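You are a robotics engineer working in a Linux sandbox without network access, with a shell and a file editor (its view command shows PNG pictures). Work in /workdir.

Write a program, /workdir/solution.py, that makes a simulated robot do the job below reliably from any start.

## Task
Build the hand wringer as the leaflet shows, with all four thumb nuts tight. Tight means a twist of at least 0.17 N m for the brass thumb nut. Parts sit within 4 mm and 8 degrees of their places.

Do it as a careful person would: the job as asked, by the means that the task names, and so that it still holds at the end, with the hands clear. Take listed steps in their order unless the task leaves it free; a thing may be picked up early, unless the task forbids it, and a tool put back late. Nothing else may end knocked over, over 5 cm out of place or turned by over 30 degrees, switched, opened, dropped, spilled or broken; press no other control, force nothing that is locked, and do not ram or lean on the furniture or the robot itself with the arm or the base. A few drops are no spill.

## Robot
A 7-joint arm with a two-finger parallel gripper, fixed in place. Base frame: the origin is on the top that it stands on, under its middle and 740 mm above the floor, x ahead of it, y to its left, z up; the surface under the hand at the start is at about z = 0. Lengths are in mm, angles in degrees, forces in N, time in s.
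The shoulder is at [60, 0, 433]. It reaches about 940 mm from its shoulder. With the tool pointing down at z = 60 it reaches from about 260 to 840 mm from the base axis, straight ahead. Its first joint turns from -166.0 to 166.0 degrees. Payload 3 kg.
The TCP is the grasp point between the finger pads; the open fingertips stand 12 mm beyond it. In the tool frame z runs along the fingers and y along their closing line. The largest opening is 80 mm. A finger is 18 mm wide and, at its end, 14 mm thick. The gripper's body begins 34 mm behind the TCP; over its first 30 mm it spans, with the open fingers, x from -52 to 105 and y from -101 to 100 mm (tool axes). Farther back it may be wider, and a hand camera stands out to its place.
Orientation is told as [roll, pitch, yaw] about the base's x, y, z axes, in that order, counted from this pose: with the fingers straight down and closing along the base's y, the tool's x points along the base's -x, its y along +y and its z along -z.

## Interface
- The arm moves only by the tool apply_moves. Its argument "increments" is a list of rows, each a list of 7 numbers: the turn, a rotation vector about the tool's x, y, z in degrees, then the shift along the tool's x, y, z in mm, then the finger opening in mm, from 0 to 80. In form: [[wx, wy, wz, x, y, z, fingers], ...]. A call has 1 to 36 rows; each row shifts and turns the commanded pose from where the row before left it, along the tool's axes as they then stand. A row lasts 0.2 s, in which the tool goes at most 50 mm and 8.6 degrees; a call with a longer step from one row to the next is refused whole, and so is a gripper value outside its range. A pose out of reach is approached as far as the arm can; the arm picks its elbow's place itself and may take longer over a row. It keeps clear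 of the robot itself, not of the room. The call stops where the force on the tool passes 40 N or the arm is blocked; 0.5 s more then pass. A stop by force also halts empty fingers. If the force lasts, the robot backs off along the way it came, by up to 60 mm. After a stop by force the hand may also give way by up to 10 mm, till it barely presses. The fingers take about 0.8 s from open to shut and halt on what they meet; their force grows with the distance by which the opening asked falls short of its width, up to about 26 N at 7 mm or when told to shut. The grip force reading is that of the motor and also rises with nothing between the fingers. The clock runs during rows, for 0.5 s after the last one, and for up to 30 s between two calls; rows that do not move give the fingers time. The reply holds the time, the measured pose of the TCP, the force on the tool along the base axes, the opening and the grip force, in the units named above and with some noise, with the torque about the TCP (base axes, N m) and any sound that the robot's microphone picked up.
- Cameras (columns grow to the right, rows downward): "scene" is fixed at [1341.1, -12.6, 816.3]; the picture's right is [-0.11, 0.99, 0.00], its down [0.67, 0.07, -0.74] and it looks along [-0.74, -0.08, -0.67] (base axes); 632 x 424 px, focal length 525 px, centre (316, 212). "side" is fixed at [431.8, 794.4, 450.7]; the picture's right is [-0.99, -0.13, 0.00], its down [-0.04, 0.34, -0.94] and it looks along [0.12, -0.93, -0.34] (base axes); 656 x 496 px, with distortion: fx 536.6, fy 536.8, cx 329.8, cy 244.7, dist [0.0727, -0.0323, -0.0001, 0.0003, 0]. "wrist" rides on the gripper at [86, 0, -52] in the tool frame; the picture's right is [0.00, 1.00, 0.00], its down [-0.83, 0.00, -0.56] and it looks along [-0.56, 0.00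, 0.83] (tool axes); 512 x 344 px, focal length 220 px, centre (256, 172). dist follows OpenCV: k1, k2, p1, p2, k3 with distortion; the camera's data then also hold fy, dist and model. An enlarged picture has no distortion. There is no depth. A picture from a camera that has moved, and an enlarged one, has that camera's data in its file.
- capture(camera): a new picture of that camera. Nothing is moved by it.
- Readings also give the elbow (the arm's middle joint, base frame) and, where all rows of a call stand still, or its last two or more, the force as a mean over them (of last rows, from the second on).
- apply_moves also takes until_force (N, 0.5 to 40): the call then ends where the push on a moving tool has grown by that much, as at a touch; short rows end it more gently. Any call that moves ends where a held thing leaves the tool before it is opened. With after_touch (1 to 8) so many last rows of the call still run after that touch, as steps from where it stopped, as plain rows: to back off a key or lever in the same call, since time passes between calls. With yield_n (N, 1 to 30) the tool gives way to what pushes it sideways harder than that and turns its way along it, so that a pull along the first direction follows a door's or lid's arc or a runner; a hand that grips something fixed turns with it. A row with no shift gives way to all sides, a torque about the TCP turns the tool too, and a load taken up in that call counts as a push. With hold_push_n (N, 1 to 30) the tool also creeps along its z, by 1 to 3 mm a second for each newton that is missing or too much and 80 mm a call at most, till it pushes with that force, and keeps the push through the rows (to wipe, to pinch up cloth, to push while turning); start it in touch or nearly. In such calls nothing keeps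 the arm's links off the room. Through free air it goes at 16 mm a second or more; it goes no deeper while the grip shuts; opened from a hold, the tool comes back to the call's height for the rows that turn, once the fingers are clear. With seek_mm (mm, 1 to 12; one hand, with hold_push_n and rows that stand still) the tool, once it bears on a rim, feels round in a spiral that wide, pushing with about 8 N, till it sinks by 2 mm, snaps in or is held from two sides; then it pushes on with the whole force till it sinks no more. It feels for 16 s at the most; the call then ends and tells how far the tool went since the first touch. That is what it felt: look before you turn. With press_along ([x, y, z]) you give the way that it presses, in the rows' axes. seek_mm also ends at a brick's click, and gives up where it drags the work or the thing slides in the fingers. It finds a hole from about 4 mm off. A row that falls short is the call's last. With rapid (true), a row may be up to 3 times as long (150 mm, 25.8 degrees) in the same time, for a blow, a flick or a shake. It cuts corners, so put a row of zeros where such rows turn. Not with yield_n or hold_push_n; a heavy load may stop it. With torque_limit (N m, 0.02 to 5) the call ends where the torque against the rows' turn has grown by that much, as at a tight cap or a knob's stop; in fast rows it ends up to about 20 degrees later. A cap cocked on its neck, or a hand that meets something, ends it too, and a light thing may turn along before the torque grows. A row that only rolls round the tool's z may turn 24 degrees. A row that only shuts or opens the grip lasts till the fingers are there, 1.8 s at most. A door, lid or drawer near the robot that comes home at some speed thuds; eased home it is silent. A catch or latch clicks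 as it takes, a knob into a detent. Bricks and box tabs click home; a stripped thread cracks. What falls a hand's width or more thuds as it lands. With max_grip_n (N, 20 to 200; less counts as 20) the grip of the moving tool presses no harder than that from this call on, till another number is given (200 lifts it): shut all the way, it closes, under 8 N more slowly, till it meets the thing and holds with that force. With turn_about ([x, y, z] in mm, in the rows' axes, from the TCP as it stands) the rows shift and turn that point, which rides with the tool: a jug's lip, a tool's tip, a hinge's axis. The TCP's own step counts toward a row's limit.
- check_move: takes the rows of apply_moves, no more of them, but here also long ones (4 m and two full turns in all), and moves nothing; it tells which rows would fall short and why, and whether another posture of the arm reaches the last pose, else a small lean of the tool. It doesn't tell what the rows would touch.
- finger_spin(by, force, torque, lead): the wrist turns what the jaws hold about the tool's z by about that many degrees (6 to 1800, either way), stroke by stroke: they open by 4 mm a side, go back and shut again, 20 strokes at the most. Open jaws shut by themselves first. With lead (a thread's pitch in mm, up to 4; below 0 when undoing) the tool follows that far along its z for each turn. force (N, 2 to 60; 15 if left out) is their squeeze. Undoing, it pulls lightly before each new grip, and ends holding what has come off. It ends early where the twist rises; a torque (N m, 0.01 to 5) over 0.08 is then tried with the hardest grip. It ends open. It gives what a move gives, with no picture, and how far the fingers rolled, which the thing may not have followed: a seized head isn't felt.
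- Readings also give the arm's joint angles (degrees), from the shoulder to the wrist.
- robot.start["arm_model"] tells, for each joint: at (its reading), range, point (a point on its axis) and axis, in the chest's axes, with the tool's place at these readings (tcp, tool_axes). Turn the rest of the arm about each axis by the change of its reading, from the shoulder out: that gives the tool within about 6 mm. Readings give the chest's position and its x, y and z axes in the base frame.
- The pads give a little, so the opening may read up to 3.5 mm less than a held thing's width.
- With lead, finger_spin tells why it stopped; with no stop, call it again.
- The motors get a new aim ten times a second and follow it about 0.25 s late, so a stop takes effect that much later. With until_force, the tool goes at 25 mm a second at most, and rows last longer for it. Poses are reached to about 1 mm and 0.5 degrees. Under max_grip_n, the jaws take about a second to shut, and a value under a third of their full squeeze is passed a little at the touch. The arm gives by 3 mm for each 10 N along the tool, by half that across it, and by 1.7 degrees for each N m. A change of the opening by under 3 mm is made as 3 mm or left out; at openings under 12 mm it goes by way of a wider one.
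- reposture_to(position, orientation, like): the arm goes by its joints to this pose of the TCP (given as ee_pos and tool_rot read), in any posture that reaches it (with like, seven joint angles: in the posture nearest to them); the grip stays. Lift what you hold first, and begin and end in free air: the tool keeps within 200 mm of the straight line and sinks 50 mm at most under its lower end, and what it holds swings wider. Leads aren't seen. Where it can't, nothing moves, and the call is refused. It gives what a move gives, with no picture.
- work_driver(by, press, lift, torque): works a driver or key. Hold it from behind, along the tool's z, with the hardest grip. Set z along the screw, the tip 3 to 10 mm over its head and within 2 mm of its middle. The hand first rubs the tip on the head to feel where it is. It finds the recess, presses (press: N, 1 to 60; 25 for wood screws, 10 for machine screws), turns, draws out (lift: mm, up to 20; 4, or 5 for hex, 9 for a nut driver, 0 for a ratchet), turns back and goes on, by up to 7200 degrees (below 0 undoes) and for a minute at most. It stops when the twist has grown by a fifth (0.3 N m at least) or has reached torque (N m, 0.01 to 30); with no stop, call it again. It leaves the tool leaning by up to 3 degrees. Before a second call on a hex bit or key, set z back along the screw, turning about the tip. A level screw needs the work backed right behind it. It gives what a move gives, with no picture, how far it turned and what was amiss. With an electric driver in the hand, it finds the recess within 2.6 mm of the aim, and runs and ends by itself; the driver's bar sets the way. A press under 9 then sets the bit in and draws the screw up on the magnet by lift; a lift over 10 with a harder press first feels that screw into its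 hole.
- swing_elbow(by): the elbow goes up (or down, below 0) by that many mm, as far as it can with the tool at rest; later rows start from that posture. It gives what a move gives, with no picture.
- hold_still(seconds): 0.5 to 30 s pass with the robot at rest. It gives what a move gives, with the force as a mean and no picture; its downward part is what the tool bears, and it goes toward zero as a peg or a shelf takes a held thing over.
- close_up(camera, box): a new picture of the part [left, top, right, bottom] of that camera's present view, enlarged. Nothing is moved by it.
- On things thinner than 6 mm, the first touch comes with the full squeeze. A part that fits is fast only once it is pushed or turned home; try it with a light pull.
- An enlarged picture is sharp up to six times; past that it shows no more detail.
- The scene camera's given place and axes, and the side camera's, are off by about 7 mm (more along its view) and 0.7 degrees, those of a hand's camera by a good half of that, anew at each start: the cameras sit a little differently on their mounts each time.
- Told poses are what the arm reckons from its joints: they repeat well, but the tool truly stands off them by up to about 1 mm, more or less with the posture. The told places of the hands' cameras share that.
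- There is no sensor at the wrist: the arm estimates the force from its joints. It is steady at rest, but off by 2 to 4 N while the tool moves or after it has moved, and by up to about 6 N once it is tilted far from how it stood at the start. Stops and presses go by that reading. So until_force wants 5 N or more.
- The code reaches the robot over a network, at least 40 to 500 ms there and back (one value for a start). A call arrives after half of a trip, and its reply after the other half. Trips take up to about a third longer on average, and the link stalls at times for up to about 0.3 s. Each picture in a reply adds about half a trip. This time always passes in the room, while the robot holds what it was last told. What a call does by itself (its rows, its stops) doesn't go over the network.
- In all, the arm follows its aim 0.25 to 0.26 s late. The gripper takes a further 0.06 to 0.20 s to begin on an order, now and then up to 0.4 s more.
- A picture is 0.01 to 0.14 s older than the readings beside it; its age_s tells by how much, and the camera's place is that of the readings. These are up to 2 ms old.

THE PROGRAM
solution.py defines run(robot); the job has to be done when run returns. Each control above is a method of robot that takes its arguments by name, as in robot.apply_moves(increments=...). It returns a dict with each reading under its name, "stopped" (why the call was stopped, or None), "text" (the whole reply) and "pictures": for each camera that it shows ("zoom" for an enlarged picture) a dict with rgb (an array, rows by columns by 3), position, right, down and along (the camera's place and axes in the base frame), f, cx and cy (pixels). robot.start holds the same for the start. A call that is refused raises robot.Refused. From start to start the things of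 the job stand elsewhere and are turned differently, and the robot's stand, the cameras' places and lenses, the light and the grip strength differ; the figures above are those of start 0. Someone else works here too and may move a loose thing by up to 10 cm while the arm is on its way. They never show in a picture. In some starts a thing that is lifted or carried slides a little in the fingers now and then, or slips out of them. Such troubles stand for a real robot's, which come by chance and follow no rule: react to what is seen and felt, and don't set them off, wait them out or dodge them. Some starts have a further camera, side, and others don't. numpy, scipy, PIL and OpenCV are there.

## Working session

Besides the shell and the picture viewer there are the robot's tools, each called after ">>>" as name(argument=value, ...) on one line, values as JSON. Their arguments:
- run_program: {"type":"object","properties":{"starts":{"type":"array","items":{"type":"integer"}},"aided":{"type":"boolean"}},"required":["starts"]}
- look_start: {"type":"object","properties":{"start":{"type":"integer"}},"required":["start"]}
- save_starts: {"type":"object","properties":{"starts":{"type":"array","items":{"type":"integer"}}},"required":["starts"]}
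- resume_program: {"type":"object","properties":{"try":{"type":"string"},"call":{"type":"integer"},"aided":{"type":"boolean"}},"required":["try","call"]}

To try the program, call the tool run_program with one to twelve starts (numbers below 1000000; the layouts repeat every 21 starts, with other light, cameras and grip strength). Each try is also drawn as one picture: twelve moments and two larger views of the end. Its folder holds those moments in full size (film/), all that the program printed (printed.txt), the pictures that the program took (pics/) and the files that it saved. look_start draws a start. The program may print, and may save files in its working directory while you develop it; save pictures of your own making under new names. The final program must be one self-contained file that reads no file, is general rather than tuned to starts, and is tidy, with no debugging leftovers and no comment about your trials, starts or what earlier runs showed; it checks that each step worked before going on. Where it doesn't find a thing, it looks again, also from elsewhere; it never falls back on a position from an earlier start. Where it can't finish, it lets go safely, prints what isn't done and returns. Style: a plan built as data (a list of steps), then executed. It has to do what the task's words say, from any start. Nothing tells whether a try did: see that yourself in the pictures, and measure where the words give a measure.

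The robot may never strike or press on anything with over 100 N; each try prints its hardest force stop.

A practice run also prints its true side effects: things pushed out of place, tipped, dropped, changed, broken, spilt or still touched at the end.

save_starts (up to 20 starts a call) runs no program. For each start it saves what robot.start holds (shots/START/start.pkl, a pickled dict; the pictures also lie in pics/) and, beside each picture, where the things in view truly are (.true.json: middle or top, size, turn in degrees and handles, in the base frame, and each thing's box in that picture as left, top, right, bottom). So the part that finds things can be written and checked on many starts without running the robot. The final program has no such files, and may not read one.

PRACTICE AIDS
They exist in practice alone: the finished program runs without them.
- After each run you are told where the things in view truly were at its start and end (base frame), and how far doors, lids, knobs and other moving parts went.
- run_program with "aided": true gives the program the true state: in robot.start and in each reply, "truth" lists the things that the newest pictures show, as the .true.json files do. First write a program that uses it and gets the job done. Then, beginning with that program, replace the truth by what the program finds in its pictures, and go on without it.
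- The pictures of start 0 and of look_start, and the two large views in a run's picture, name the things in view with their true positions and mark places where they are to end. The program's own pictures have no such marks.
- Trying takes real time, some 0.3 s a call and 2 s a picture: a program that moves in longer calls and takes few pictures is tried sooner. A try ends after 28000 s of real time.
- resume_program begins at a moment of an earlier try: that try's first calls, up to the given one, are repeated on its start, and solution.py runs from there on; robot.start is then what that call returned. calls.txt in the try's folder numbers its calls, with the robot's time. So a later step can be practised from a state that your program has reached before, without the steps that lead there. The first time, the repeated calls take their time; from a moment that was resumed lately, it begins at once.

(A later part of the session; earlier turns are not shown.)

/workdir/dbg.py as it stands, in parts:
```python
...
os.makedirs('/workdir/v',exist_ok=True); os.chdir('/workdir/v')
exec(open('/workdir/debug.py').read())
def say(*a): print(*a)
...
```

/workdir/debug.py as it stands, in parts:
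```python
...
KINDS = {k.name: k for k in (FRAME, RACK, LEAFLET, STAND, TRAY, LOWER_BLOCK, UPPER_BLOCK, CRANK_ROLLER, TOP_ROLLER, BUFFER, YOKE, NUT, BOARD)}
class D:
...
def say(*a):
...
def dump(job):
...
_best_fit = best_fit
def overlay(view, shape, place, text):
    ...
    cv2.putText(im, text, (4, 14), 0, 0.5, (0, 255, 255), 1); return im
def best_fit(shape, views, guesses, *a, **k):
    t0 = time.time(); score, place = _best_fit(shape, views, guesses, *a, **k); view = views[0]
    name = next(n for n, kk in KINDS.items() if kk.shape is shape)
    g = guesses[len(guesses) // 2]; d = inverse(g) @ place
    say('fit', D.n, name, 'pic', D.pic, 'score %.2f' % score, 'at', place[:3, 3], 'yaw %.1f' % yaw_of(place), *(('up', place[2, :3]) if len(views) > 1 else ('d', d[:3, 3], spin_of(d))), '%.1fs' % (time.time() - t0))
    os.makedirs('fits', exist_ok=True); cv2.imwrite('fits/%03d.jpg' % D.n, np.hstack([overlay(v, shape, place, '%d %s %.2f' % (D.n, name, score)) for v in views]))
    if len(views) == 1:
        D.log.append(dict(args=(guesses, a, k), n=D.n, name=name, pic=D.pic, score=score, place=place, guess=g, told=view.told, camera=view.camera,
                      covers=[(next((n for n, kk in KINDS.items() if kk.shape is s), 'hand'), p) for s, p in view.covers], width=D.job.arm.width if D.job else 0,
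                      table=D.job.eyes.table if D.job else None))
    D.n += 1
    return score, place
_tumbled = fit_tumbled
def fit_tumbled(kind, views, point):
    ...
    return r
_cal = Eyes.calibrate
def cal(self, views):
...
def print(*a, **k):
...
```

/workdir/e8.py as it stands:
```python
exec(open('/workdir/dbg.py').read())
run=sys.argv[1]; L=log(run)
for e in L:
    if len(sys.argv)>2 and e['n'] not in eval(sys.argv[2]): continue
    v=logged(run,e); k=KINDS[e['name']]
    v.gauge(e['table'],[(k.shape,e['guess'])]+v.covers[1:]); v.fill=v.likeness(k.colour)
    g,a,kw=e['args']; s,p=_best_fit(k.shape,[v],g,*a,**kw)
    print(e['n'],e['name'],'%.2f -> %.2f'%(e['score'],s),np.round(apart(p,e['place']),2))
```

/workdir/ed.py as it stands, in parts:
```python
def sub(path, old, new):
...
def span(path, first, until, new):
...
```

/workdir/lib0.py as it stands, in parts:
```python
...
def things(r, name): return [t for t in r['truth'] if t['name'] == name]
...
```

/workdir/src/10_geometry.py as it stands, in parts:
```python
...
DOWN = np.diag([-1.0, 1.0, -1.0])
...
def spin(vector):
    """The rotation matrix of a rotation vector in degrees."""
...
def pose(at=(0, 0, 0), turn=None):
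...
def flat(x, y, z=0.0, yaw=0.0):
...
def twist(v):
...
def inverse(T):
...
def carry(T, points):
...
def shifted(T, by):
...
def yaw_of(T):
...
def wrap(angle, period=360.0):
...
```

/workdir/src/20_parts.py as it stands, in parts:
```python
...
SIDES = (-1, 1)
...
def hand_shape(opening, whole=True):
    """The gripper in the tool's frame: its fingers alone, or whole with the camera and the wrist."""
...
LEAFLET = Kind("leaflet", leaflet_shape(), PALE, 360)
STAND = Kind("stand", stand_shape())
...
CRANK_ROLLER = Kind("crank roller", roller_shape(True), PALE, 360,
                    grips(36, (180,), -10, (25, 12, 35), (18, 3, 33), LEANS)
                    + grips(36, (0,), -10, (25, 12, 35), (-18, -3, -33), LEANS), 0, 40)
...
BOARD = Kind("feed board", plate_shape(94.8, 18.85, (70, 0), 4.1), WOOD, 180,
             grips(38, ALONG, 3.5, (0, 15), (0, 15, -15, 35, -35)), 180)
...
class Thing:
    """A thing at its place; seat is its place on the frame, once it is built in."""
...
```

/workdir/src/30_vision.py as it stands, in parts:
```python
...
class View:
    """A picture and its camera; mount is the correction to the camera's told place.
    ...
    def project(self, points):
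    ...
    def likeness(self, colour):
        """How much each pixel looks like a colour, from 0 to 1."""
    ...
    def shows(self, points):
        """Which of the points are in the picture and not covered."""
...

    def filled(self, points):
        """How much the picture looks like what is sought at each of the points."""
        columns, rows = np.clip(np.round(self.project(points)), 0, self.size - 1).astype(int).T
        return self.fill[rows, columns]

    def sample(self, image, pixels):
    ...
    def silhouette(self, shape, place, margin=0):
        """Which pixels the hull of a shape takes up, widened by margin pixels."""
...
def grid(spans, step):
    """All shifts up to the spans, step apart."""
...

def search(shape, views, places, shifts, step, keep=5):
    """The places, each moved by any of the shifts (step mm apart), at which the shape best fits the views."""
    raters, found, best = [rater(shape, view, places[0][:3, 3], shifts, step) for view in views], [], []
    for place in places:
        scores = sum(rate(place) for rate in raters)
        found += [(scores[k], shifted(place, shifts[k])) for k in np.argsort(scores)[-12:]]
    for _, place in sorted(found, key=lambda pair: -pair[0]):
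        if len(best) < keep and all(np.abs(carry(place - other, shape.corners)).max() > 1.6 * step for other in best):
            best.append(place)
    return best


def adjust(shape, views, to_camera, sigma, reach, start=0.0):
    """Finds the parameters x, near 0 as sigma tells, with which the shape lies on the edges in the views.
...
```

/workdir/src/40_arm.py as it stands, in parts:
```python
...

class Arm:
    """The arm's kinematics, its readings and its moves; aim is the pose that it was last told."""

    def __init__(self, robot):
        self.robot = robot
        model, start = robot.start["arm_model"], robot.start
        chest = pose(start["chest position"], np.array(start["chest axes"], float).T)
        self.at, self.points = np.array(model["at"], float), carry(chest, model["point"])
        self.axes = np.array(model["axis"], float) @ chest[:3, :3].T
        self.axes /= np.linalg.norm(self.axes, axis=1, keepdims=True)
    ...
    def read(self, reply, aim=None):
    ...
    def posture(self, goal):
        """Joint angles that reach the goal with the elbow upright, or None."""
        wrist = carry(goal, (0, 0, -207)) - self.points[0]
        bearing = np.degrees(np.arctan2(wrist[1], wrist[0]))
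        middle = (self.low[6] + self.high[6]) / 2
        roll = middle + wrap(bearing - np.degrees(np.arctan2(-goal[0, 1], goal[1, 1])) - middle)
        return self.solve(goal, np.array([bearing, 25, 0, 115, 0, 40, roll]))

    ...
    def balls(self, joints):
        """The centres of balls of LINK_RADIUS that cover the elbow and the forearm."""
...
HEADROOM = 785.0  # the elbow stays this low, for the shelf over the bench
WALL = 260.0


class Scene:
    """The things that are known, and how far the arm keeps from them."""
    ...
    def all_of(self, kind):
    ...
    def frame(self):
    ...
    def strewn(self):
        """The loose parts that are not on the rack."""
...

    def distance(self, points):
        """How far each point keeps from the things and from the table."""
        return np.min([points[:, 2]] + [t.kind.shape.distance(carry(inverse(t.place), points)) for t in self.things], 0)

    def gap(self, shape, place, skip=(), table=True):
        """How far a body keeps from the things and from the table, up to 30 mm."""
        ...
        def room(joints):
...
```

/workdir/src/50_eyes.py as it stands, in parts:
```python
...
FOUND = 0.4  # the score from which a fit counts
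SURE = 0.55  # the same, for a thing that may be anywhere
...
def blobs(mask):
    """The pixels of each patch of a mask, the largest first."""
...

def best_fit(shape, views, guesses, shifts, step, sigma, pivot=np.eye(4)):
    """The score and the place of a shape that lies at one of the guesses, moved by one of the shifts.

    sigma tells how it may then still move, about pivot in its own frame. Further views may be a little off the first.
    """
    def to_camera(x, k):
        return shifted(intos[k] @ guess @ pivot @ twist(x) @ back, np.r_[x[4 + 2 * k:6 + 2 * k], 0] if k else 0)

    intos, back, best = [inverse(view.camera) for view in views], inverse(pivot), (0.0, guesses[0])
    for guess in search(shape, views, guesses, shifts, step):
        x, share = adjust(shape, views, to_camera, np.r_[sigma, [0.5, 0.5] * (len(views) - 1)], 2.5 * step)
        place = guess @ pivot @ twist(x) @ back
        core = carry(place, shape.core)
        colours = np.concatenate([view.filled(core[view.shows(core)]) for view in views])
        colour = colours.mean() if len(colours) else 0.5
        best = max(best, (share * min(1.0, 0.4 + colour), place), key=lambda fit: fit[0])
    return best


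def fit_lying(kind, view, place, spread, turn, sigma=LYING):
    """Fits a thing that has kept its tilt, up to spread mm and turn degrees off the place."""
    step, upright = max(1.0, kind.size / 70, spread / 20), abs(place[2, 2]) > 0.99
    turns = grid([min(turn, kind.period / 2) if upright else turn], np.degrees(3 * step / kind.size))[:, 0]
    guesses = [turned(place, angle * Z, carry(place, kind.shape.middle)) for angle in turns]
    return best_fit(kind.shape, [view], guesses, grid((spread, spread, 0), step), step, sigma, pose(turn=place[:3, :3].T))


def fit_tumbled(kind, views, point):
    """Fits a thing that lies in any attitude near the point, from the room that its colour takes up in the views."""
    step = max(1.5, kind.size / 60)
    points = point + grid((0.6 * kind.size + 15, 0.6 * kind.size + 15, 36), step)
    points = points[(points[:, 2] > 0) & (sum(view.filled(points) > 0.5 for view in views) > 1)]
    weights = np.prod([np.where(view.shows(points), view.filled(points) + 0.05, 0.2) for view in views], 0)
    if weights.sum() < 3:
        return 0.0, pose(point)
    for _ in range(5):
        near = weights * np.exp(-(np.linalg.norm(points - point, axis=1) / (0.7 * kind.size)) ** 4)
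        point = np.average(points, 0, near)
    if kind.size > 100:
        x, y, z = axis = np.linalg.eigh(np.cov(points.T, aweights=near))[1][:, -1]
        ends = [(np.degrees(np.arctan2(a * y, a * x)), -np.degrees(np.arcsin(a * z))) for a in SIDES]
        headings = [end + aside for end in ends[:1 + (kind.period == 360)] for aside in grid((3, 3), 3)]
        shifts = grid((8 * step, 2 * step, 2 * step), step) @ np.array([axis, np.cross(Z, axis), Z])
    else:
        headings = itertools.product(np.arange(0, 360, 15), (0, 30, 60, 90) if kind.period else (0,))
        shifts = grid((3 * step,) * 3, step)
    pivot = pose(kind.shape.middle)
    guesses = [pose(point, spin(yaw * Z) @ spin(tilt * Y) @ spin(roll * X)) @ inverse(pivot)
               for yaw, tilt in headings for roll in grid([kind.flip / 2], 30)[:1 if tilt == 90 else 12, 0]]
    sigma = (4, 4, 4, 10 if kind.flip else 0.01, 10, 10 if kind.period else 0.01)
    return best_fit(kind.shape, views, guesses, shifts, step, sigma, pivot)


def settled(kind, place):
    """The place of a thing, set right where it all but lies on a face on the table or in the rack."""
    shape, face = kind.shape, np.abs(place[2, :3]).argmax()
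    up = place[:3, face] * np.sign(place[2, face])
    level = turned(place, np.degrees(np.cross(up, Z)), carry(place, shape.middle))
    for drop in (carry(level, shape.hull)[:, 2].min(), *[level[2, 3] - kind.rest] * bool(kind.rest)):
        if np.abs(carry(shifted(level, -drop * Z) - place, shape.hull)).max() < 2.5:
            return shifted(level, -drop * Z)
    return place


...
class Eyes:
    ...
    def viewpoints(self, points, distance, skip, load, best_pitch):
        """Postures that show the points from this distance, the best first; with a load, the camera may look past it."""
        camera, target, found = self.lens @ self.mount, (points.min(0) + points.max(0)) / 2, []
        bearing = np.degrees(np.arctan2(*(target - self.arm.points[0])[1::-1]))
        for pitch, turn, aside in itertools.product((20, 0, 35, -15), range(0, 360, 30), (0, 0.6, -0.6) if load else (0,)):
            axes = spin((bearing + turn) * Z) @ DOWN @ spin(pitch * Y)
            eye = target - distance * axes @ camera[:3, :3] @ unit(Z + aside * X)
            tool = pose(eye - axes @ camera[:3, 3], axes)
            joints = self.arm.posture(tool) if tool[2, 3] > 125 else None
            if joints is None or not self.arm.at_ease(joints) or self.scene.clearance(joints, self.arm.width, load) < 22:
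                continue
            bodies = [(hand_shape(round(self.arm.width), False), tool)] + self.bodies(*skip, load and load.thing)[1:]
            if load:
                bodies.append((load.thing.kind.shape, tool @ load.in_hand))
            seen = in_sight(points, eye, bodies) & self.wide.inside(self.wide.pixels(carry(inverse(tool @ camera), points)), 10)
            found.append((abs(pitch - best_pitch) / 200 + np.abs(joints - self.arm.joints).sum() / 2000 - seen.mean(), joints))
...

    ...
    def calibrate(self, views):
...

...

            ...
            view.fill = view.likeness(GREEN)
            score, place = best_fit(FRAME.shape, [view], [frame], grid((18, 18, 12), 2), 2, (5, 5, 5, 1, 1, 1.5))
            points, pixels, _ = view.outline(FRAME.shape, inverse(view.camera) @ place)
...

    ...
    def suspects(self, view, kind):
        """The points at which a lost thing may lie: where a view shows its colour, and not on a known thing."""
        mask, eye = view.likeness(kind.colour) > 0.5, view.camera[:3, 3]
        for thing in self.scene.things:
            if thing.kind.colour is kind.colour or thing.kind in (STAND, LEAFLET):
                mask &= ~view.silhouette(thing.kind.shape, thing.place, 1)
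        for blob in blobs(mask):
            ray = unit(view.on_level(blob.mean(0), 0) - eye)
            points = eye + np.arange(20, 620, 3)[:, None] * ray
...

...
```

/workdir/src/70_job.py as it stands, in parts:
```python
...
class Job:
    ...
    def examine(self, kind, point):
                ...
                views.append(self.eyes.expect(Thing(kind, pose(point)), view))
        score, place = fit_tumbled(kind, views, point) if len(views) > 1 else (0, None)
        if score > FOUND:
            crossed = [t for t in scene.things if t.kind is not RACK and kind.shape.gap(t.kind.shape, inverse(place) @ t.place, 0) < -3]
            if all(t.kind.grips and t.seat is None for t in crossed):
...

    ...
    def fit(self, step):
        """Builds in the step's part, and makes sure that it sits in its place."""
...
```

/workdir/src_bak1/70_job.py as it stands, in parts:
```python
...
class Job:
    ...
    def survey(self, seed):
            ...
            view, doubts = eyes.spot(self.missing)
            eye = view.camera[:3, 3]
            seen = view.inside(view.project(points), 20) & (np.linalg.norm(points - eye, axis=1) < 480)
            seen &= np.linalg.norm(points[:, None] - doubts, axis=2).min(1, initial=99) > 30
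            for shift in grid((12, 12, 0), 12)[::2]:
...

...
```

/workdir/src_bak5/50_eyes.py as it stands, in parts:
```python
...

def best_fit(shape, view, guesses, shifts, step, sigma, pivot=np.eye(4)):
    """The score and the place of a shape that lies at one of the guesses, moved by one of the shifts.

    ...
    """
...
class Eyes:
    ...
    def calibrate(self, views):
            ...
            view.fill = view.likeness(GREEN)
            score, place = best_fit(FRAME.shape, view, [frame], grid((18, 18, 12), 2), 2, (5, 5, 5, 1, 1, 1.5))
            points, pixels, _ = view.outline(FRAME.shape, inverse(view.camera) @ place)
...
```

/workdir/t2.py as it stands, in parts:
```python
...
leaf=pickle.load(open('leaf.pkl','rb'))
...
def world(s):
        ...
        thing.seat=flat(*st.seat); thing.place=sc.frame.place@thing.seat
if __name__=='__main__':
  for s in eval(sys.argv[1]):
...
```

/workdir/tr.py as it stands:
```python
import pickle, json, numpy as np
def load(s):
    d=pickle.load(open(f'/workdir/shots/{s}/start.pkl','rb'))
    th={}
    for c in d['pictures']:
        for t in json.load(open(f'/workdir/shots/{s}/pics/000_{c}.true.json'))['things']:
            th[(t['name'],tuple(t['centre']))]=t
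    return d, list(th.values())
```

View /workdir/runs/040_start14/film.png

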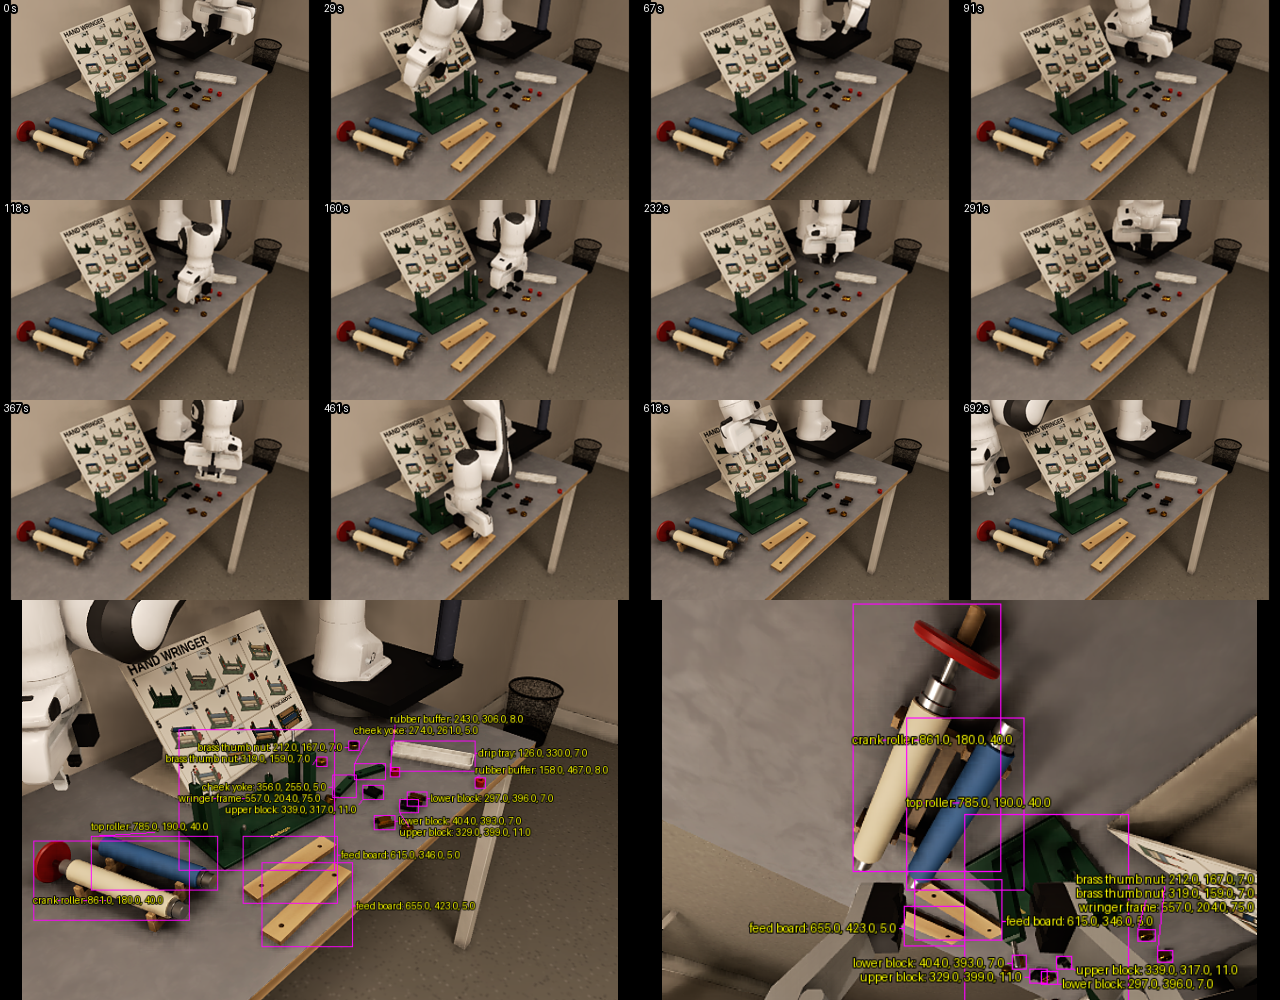

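```bash
cd /workdir && grep -E "^\[(36[7-9]|37[0-9]|38[0-4])\]" runs/040_start14/trace.txt | cut -c1-170; python3 mont.py v/m.png 2 0.42 runs/040_start0/fits/{036,045,048,050}.jpg runs/040_start7/fits/{051,057}.jpg runs/040_start10/fits/{057,038}.jpg runs/040_start14/fits/{049,057}.jpg
```

```text
[367] fit 62 feed board pic 106 score 0.15 at [638.76 383.16  17.34] yaw 26.9 up [-0.04  1.    0.04] 1.4s
[367] examine 62 feed board point [646.4  347.44   5.69] views 3 score 0.15 middle [641.08 378.62  17.54] up [-0.04  1.    0.04]
[367]    truth feed board [655.0, 423.0, 5.0] tilt 0 [0.0, 10.0]
[367]    truth feed board [615.0, 346.0, 5.0] tilt 0 [0.0, 10.0]
[368]    reposture_to 0  t591 [783.3 193.4 256.2] [ -0.2   0.1 -18.1] F [ 1.8  1.8 -1.7] w 50.1 g 0.0   
[371]    reposture_to 0  t596 [831.2  91.2 257.2] [ 0.1  0.1 71.8] F [0.2 0.3 0.6] w 50.1 g 0.0   
[374]    reposture_to 0  t599 [866.6 160.9 272.2] [  0.   20.  161.8] F [0.1 1.2 0.2] w 50.1 g 0.0   
[376] fit 63 feed board pic 109 score 0.40 at [843.9  203.25  44.33] yaw -72.3 up [-0.07 -0.76  0.65] 1.4s
[376] examine 63 feed board point [858.51 165.91  64.26] views 3 score 0.40 middle [847.66 204.2   47.64] up [-0.07 -0.76  0.65]
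[376]    truth crank roller [862.0, 180.0, 40.0] tilt 0 [4.0, 76.0]
[376]    truth top roller [784.0, 187.0, 40.0] tilt 0 [22.0, 58.0]
[377]    reposture_to 0  t608 [583.9 -56.2 332.8] [  0.7  -1.9 -60.9] F [-0.1 -1.   0.9] w 50.1 g 0.0 the arm was blocked (forearm on something outside)  
[377] SETBACK the arm was stopped: the arm was blocked (forearm on something outside); the commanded pose is now the measured one
[378]    reposture_to 0  t612 [582.5 -55.5 331.7] [  0.8  -1.6 -61.5] F [ 0.  -0.4  0.3] w 50.1 g 0.2 the arm was blocked (forearm on something outside)  
[378] SETBACK the arm was stopped: the arm was blocked (forearm on something outside); the commanded pose is now the measured one
[379]    reposture_to 0  t613 [582.4 -55.3 331.6] [  0.8  -1.6 -61.4] F [-0.3  0.3  0.2] w 50.1 g 0.1 the arm was blocked (forearm on something outside)  
[379] SETBACK the arm was stopped: the arm was blocked (forearm on something outside); the commanded pose is now the measured one
[380]    reposture_to 0  t614 [582.4 -55.3 331.6] [  0.8  -1.6 -61.5] F [-0.3  0.4  0.2] w 50.1 g 0.0 the arm was blocked (forearm on something outside)  
[380] SETBACK the arm was stopped: the arm was blocked (forearm on something outside); the commanded pose is now the measured one
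[381]    reposture_to 0  t617 [612.9 217.6 274.6] [ -0.2  20.  -70.5] F [ 3.7 -0.1  1.1] w 50.1 g 0.1   
[384] NOT FOUND [('wringer frame', [557.0, 204.0, 75.0], 0), ('drip tray', [130.0, 330.0, 7.0], 0), ('crank roller', [862.0, 180.0, 40.0], 0), ('top roller', [784.0, 187.
```

View /workdir/v/m.png

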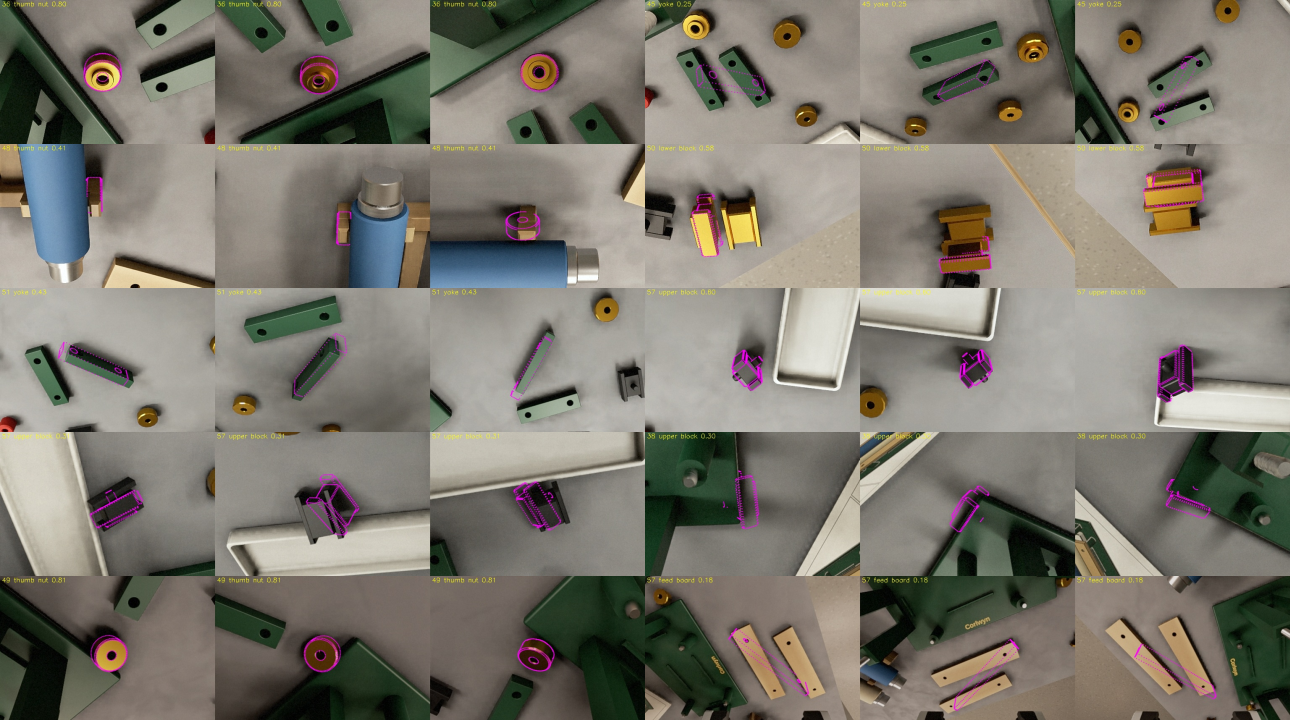

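```bash
cd /workdir && cat > s1.py <<'EOF'
from t2 import *
arm,sc,pl=world(14)
T=pose((583.9,-56.2,332.8),Rotation.from_euler('xyz',[0.7,-1.9,-60.9],degrees=True).as_matrix()@DOWN)
q=arm.posture(T); print(q); I=inverse(sc.frame.place); print(carry(I,arm.balls(q))); L=sc.all_of(LEAFLET)[0].place; print('leaf',carry(inverse(L),arm.balls(q))[:,:2].T)
for s in range(21):
    arm,sc,pl=world(s); I=inverse(sc.frame.place); L=I@sc.all_of(LEAFLET)[0].place
    print(s,'shoulder',carry(I,arm.points[0])[:2].round(),'leaflet',L[:2,3].round(),round(yaw_of(L)),'fyaw',round(yaw_of(sc.frame.place)),'lyaw',round(yaw_of(sc.all_of(LEAFLET)[0].place)), 'start elbow',carry(I,arm.balls(arm.joints)[0]).round())
EOF
python3 s1.py; grep -n "^37[0-9]" runs/040_start14/calls.txt | cut -c1-330 | tail -4; ls shots/14/pics; python3 mont.py v/m.png 3 0.66 shots/14/pics/*side.png shots/35/pics/*side.png shots/56/pics/*side.png shots/77/pics/*side.png shots/98/pics/*side.png shots/0/pics/*side.png 2>&1 | tail -1
```

```text
[ -5.86   3.03   0.   130.89  -1.66  44.42  56.19]
[[373.81 254.55 744.16]
 [ 41.3  198.87 535.94]
 [ 38.84 308.81 538.23]
 [ 40.07 253.84 537.08]
 [ 90.48 253.96 585.65]
 [140.89 254.08 634.22]
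 [191.3  254.2  682.79]
 [241.71 254.32 731.35]]
leaf [[252.36 -83.61 -58.9  -71.26 -22.37  26.51  75.4  124.28]
 [ 26.11  54.08 161.24 107.66  95.36  83.05  70.74  58.44]]
0 shoulder [480. 176.] leaflet [ 95. 160.] 11 fyaw 136 lyaw 147 start elbow [505. 173. 759.]
1 shoulder [457. 222.] leaflet [ 10. 185.] 5 fyaw 178 lyaw -177 start elbow [409. 257. 754.]
2 shoulder [433. 115.] leaflet [ 21. 205.] -13 fyaw -173 lyaw 174 start elbow [386.  67. 752.]
3 shoulder [400. 192.] leaflet [-97. 178.] 4 fyaw 176 lyaw 180 start elbow [316. 141. 745.]
4 shoulder [510.  56.] leaflet [164. 148.] -9 fyaw 142 lyaw 133 start elbow [442.  61. 752.]
5 shoulder [461. 266.] leaflet [ 87. 204.] 5 fyaw 122 lyaw 127 start elbow [480. 322. 754.]
6 shoulder [455. -93.] leaflet [ 84. 214.] -1 fyaw -179 lyaw 180 start elbow [335. -93. 737.]
7 shoulder [549.  29.] leaflet [196. 117.] -8 fyaw 148 lyaw 140 start elbow [544.  19. 759.]
8 shoulder [536. 172.] leaflet [173. 158.] 11 fyaw 134 lyaw 145 start elbow [518. 168. 759.]
9 shoulder [474. 227.] leaflet [-57. 195.] -2 fyaw 130 lyaw 128 start elbow [418.  33. 689.]
10 shoulder [500.  61.] leaflet [102. 146.] -22 fyaw -168 lyaw 170 start elbow [526.  94. 757.]
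11 shoulder [450. 184.] leaflet [ 98. 176.] 12 fyaw 127 lyaw 139 start elbow [398. 195. 755.]
12 shoulder [412. 174.] leaflet [ 32. 182.] 24 fyaw 125 lyaw 149 start elbow [297. 172. 739.]
13 shoulder [540. 212.] leaflet [-36. 164.] 4 fyaw 131 lyaw 135 start elbow [485. 222. 755.]
14 shoulder [473. 255.] leaflet [136. 167.] 14 fyaw 174 lyaw -172 start elbow [419. 153. 739.]
15 shoulder [534. 175.] leaflet [ 53. 163.] -14 fyaw 136 lyaw 122 start elbow [569. 173. 758.]
16 shoulder [544.  64.] leaflet [169. 124.] -7 fyaw 136 lyaw 129 start elbow [512. 112. 754.]
17 shoulder [475. 142.] leaflet [164. 166.] 17 fyaw 131 lyaw 148 start elbow [456.  19. 735.]
18 shoulder [500. 137.] leaflet [ 70. 150.] -9 fyaw 136 lyaw 127 start elbow [465. 134. 758.]
19 shoulder [466. 300.] leaflet [ 34. 168.] -2 fyaw 170 lyaw 168 start elbow [301. 195. 695.]
376:376 600.5 s close_up
377:377 607.5 s reposture_to
378:378 612.2 s reposture_to
379:379 613.2 s reposture_to
000_scene.json
000_scene.png
000_scene.true.json
000_side.json
000_side.png
000_side.true.json
000_wrist.json
000_wrist.png
000_wrist.true.jsonTraceback (most recent call last):
  File "/workdir/s1.py", line 6, in <module>
    arm,sc,pl=world(s); I=inverse(sc.frame.place); L=I@sc.all_of(LEAFLET)[0].place
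              ~~~~~^^^
  File "/workdir/t2.py", line 8, in world
    arm=Arm(R); sc=Scene(arm,[Thing(STAND,np.eye(4))]); sc.things.append(Thing(LEAFLET,leaf[s if s!=12 else 33]))
                                                                                       ~~~~^^^^^^^^^^^^^^^^^^^^
KeyError: 20
```

```bash
cd /workdir && python3 - <<'EOF'
import cv2,numpy as np
ims=[]
for s in (14,19,5,1):
    a=cv2.imread(f'shots/{s}/pics/000_scene.png'); a=cv2.resize(a,(int(a.shape[1]*330/a.shape[0]),330))
    b=cv2.imread(f'shots/{s}/pics/000_side.png'); b=np.zeros((330,10,3),np.uint8) if b is None else cv2.resize(b,(int(b.shape[1]*330/b.shape[0]),330))
    im=np.hstack([a,b]); im=np.pad(im,((0,0),(0,max(0,1000-im.shape[1])),(0,0)))[:,:1000]; ims.append(im)
cv2.imwrite('v/m.png',cv2.resize(np.vstack([np.hstack(ims[:2]),np.hstack(ims[2:])]),None,fx=.75,fy=.75,interpolation=cv2.INTER_AREA))
EOF
ls runs/040_start14/film
```

```text
00_0s.png
01_29s.png
02_67s.png
03_91s.png
04_118s.png
05_160s.png
06_232s.png
07_291s.png
08_367s.png
09_461s.png
10_618s.png
11_692s.png
```

View /workdir/v/m.png

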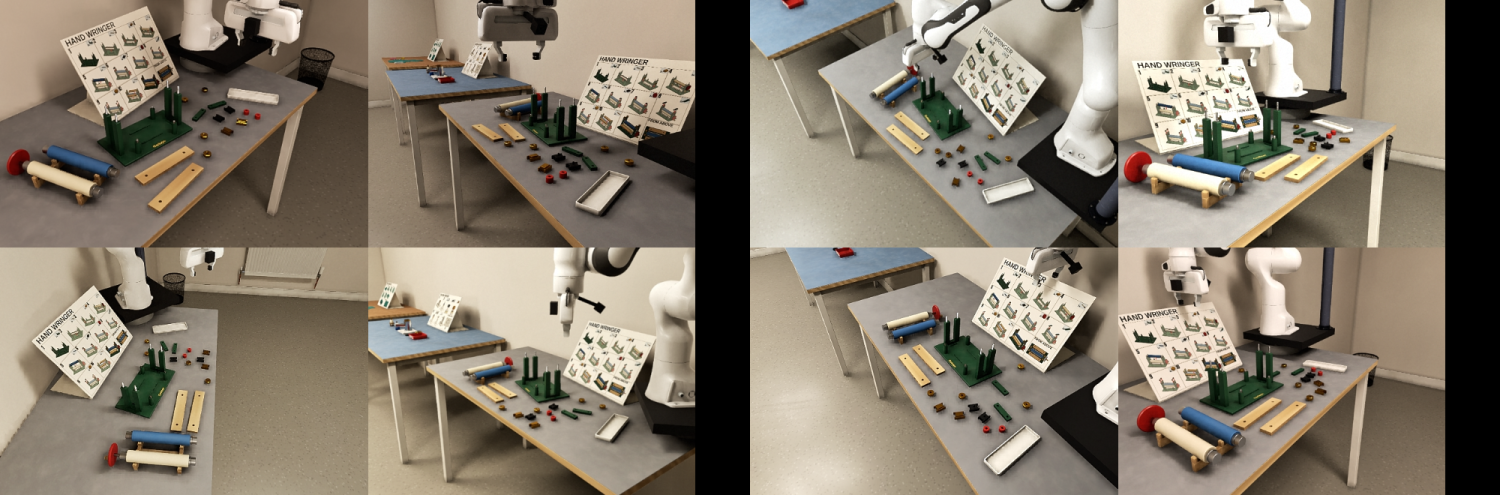

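```bash
cd /workdir && cat > s1.py <<'EOF'
from t2 import *
import re,os
leaf[20]=leaf[41] if 41 in leaf else leaf[0]
for run in sys.argv[1:]:
    s=int(run.split('start')[1]); arm,sc,pl=world(s%21); f=yaw_of(sc.frame.place); by=180 if abs(wrap(f-180))<22 else 135
    I=inverse(flat(60,0,0,by)); P=[]
    for l in open(f'runs/{run}/trace.txt'):
        m=re.search(r't\d+ \[([^\]]*)\] \[([^\]]*)\]',l)
        if m and 'reposture' in l:
            T=pose(np.array(m[1].split(),float),Rotation.from_euler('xyz',np.array(m[2].split(),float),degrees=True).as_matrix()@DOWN); q=arm.posture(T)
            if q is not None: P.append(np.r_[carry(I,arm.balls(q)[0]),carry(inverse(sc.frame.place),arm.balls(q)[1:3].mean(0))[:2],int(l[1:l.index(']')])])
    P=np.array(P); k=np.argsort(-(P[:,2]+0.55*P[:,1]-np.abs(P[:,0]+115)*0.3))[:4]
    print(run,'frame in bench',carry(I,sc.frame.place[:3,3])[:2].round(),*[P[i].round().astype(int) for i in k])
EOF
python3 s1.py 040_start14 036_start14 032_start1 $(ls runs | grep -E "start19$" | tail -1) 032_start5 036_start9 034_start0 036_start8 036_start10 032_start3 036_start15
```

```text
040_start14 frame in bench [-497. -204.] [-99  10 744  40 254 377] [-98  10 744  41 254 378] [-98  10 744  41 254 379] [-98  10 744  41 254 380]
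036_start14 frame in bench [-497. -204.] [  0   1 760 402 -12  44] [ 22   5 759 214 163  22] [-88 -33 746  76  58   1] [-42 -26 756 270  98 531]
032_start1 frame in bench [-464. -206.] [-65  -7 753  89 172  23] [ 17  20 759 299  30 306] [ 17  19 759 298  29 287] [ 17  19 759 299  30 155]
032_start19 frame in bench [-511. -215.] [-90 -14 747  81 170  22] [-35 -23 757 275 118 541] [-11 -19 759 365  23  60] [-29 -27 757 309  89 387]
032_start5 frame in bench [-509. -156.] [  9  13 759 365  24 326] [-13   0 760 147 198  22] [  5   7 760 343  26  61] [-21  -7 759 240 130 194]
036_start9 frame in bench [-492. -185.] [-25  -9 758 197 107 261] [-28 -21 757 246  23  50] [-145    4  725    2  200   22] [-111  -39  737   63   40  213]
034_start0 frame in bench [-477. -185.] [-18 -15 759 287  21 599] [-72 -34 750 210  53 647] [-77 -46 747 195  13 623] [-116  -51  734  193   57  628]
036_start8 frame in bench [-539. -163.] [-54 -18 754 282  85 519] [-55 -18 754 284  85 504] [-19  -7 759 264  63  56] [-43 -16 756 301  82 641]
036_start10 frame in bench [-476. -163.] [-47  -4 756 156 105  22] [-82 -18 749 207  57 286] [-60 -17 754  92  33   1] [-12  -5 759 266  24 512]
032_start3 frame in bench [-412. -164.] [-106   -2  742  -13  155   22] [-36  -7 758 166 131 279] [-36  -7 758 167 131 726] [-36 -12 757  39  41   1]
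036_start15 frame in bench [-531. -185.] [-122  -10  736   90  146   23] [-25 -14 758 267  27 441] [-16 -11 759 294  12  57] [-51 -27 754 295  56 432]
```

```bash
cd /workdir && python3 - <<'EOF'
from ed import *
span('50_eyes.py','def best_fit(','def fit_lying(','''def fits(shape, views, guesses, shifts, step, sigma, pivot=np.eye(4), count=5):
    """Scores and places of a shape that lies at one of the guesses, moved by one of the shifts.

    sigma tells how it may then still move, about pivot in its own frame. Further views may be a little off the first.
    """
    def to_camera(x, k):
        return shifted(intos[k] @ guess @ pivot @ twist(x) @ back, np.r_[x[4 + 2 * k:6 + 2 * k], 0] if k else 0)

    intos, back = [inverse(view.camera) for view in views], inverse(pivot)
    yield 0.0, guesses[0]
    for guess in search(shape, views, guesses, shifts, step, count):
        x, share = adjust(shape, views, to_camera, np.r_[sigma, [0.5, 0.5] * (len(views) - 1)], 2.5 * step)
        place = guess @ pivot @ twist(x) @ back
        core = carry(place, shape.core)
        colours = np.concatenate([view.filled(core[view.shows(core)]) for view in views])
        yield share * min(1.0, 0.4 + (colours.mean() if len(colours) else 0.5)), place


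def best_fit(shape, view, *arguments):
    return max(fits(shape, [view], *arguments), key=lambda fit: fit[0])


''')
span('50_eyes.py','def fit_tumbled(','def settled(','''def carve(kind, views, point, scene):
    """Where the room is that a kind's colour takes up near a point in all the views, and its longest direction; or None."""
    reach, votes = 0.6 * kind.size + 15, []
    points = point + grid((reach, reach, 36), max(1.5, kind.size / 60))
    points = points[(points[:, 2] > 0) & (sum(view.at(view.fill, points) > 0.5 for view in views) > 1)]
    for view in views:
        known = view.at(scene.look_alikes(view, kind), points) | ~view.shows(points)
        votes.append(np.where(known, 0.1, view.at(view.fill, points) + 0.03))
    weights = np.prod(votes, 0)
    if (weights > 0.05).sum() < 10:
        return None
    for _ in range(5):
        near = weights * np.exp(-(np.linalg.norm(points - point, axis=1) / (0.7 * kind.size)) ** 4)
        point = np.average(points, 0, near)
    return point, np.linalg.eigh(np.cov(points.T, aweights=near))[1][:, -1]


def fit_tumbled(kind, views, point, axis, scene):
    """Fits a thing that lies in any attitude at about this point, or along this axis if it is long."""
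    def doubt(place):
        return 0.06 * np.clip(abs(scene.gap(shape, place, scene.strewn())) - 1, 0, 4)

    shape, step, pivot = kind.shape, max(1.5, kind.size / 50), pose(kind.shape.middle)
    if kind.size > 100:
        ends = np.degrees([(np.arctan2(a * axis[1], a * axis[0]), -np.arcsin(a * axis[2])) for a in SIDES])
        turns = [spin(yaw * Z) @ spin(tilt * Y) @ spin(roll * X) for end in ends[:1 + (kind.period == 360)]
                 for yaw, tilt in end + grid((3, 3), 3) for roll in grid([min(kind.flip / 2, 90)], 22.5)[:, 0]]
        shifts = grid((8 * step, 2 * step, 2 * step), step) @ np.array([axis, np.cross(Z, axis), Z])
    else:
        yaws = np.arange(0, 360, 15 if kind.size < 50 else 10)
        turns = [spin(yaw * Z) for yaw in yaws[yaws <= kind.period]]
        turns += [turn @ spin(180 * X) for turn in turns if kind.flip == 360]
        turns += [spin(yaw * Z) @ spin(tilt * spin(way * Z) @ X) for yaw in yaws
                  for tilt in np.arange(30, min(kind.flip / 2, 150) + 1, 30) for way in range(0, kind.period or 1, 30)]
        shifts = grid((3 * step, 3 * step, 2 * step), step)
    guesses = [pose(point - step * Z, turn) @ inverse(pivot) for turn in turns]
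    guesses = [shifted(guess, max(0, step - carry(guess, shape.hull)[:, 2].min()) * Z) for guess in guesses]
    sigma = (4, 4, 4, 10 if kind.flip else 0.01, 10, 10 if kind.period else 0.01)
    return max(fits(shape, views, guesses, shifts, step, sigma, pivot, 14), key=lambda fit: fit[0] - doubt(fit[1]))


''')
s=open('src/50_eyes.py').read().replace(', [view], [',', view, [').replace(', [view], guesses',', view, guesses').replace('view.filled(core','view.at(view.fill, core')
open('src/50_eyes.py','w').write(s)
sub('30_vision.py','''    def filled(self, points):
        """How much the picture looks like what is sought at each of the points."""
        columns, rows = np.clip(np.round(self.project(points)), 0, self.size - 1).astype(int).T
        return self.fill[rows, columns]
''','''    def at(self, image, points):
        """The values of an image at the pixels of the points."""
        columns, rows = np.clip(np.round(self.project(points)), 0, self.size - 1).astype(int).T
        return image[rows, columns]
''')
sub('30_vision.py','def search(shape, views, places, shifts, step, keep=5):','def search(shape, views, places, shifts, step, keep):')
sub('40_arm.py','''    def distance(self, points):''','''    def look_alikes(self, view, kind):
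        """The pixels of a view that known things take up which may show a kind's colour."""
        mask = np.zeros(view.rgb.shape[:2], bool)
        for thing in self.things:
            if thing.kind.colour is kind.colour or thing.kind in (STAND, LEAFLET) or (thing.kind, kind) == (CRANK_ROLLER, BOARD):
                mask |= view.silhouette(thing.kind.shape, thing.place, 1)
        return mask

    def distance(self, points):''')
sub('50_eyes.py','''        mask, eye = view.likeness(kind.colour) > 0.5, view.camera[:3, 3]
        for thing in self.scene.things:
            if thing.kind.colour is kind.colour or thing.kind in (STAND, LEAFLET):
                mask &= ~view.silhouette(thing.kind.shape, thing.place, 1)
        for blob in blobs(mask):
''','''        eye = view.camera[:3, 3]
        for blob in blobs((view.likeness(kind.colour) > 0.5) & ~self.scene.look_alikes(view, kind)):
''')
sub('50_eyes.py','''            joints = self.arm.posture(tool) if tool[2, 3] > 125 else None
''','''            wrist = carry(inverse(self.scene.frame.place) @ tool, WRIST)
            joints = self.arm.posture(tool) if tool[2, 3] > 125 and wrist[1] < SHELF else None
''')
sub('40_arm.py','carry(goal, (0, 0, -207))','carry(goal, WRIST)')
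sub('40_arm.py','''class Arm:
''','''WRIST = (0, 0, -207)


class Arm:
''')
sub('40_arm.py','''WALL = 260.0
''','''SHELF = 110.0  # and a raised wrist goes no farther than this behind the frame
WALL = 260.0
''')
sub('70_job.py','''        score, place = fit_tumbled(kind, views, point) if len(views) > 1 else (0, None)
        if score > FOUND:
''','''        room = len(views) > 1 and carve(kind, views, point, scene)
        score, place = fit_tumbled(kind, views, *room, scene) if room else (0, None)
        if score > SURE:
''')
s=open('debug.py').read()
s=s.replace('''def best_fit(shape, views, guesses, *a, **k):
    t0 = time.time(); score, place = _best_fit(shape, views, guesses, *a, **k); view = views[0]''','''def best_fit(shape, view, guesses, *a, **k):
    t0 = time.time(); score, place = _best_fit(shape, view, guesses, *a, **k); views = [view]''')
a=s.index('_tumbled = fit_tumbled'); b=s.index('_cal = Eyes')
s=s[:a]+'''_tumbled, _carve = fit_tumbled, carve
def carve(kind, views, point, scene):
    vs = [dict(rgb=v.rgb, f=v.f, centre=v.centre, camera=v.camera, table=v.table.astype(np.float16), width=D.job.arm.width, covers=[(next((n for n, kk in KINDS.items() if kk.shape is s), 'hand'), p) for s, p in v.covers]) for v in views]
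    pickle.dump(dict(kind=kind.name, views=vs, point=point), open('exam%03d_%d.pkl' % (D.n, D.calls), 'wb'))
    r = _carve(kind, views, point, scene)
    if r is None: say('examine', kind.name, 'nothing at', point)
    return r
def fit_tumbled(kind, views, point, *a):
    t0 = time.time(); r = _tumbled(kind, views, point, *a)
    say('examine', D.n, kind.name, len(views), 'score %.2f' % r[0], carry(r[1], kind.shape.middle).round(1), 'up', r[1][2, :3], '%.0fs' % (time.time() - t0))
    for t in (D.truths[-1][1] if D.truths else []):
        if np.linalg.norm(np.array(t['centre']) - point) < 5 + kind.size / 4: say('   truth', t['name'], t['centre'], 'tilt', t.get('tilt'))
    os.makedirs('fits', exist_ok=True); cv2.imwrite('fits/%03d.jpg' % D.n, np.hstack([overlay(v, kind.shape, r[1], '%d %s %.2f' % (D.n, kind.name, r[0])) for v in views])); D.n += 1
    return r
'''+s[b:]
open('debug.py','w').write(s)
EOF
sed -i 's/_best_fit(k.shape,\[v\],g/_best_fit(k.shape,v,g/' e8.py
cat > x1.py <<'EOF'
exec(open('/workdir/dbg.py').read())
def exam(f):
    e=pickle.load(open(f,'rb')); kind=KINDS[e['kind']]; views=[]; things=[]
    for d in e['views']:
        C=d['camera']; v=View(dict(rgb=d['rgb'],f=d['f'],cx=d['centre'][0]+.5,cy=d['centre'][1]+.5,right=C[:3,0],down=C[:3,1],along=C[:3,2],position=C[:3,3]))
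        v.table=d['table'].astype(np.float32); v.fill=v.likeness(kind.colour)
        v.covers=[(hand_shape(round(d['width']),False) if n=='hand' else KINDS[n].shape,p) for n,p in d['covers']]; views.append(v)
        for n,p in d['covers']:
            if n!='hand' and not any(np.allclose(p,t.place) and t.kind.name==n for t in things): things.append(Thing(KINDS[n],p))
    return kind,views,e['point'],Scene(None,things)
if __name__=='__main__':
  for pat in sys.argv[1:]:
    for f in sorted(glob.glob('/workdir/runs/'+pat+'*.pkl')):
        kind,views,point,sc=exam(f); t0=time.time(); room=_carve(kind,views,point,sc); tag=f.split('/')[-2][4:].replace('start','')+'_'+f.split('/')[-1][4:7]
        if not room: sys.stdout.write(f'{tag} {kind.name} nothing\n'); continue
        s,p=_tumbled(kind,views,*room,sc); m=carry(p,kind.shape.middle)
        sys.stdout.write(f'{tag} {kind.name[:7]} {s:.2f} z{m[2]:.1f} d{(m-room[0]).round().astype(int)} up{p[2,:3].round(1)} g{sc.gap(kind.shape,p):.1f} {"S" if settled(kind,p) is not p else ""} {time.time()-t0:.0f}s\n'.replace('  ',' ')); sys.stdout.flush()
        cv2.imwrite(f'/workdir/v/x_{tag}.jpg',np.hstack([overlay(v,kind.shape,p,f'{tag} {s:.2f}') for v in views]))
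EOF
export OMP_NUM_THREADS=1 OPENBLAS_NUM_THREADS=1
python3 x1.py 040_start0/exam 040_start14/exam > v/o1.txt 2>&1 & python3 x1.py 040_start7/exam 040_start10/exam0[345] > v/o2.txt 2>&1; wait; paste v/o1.txt v/o2.txt | column -t -s$'\t'
```

```text
bash: column: command not found
```

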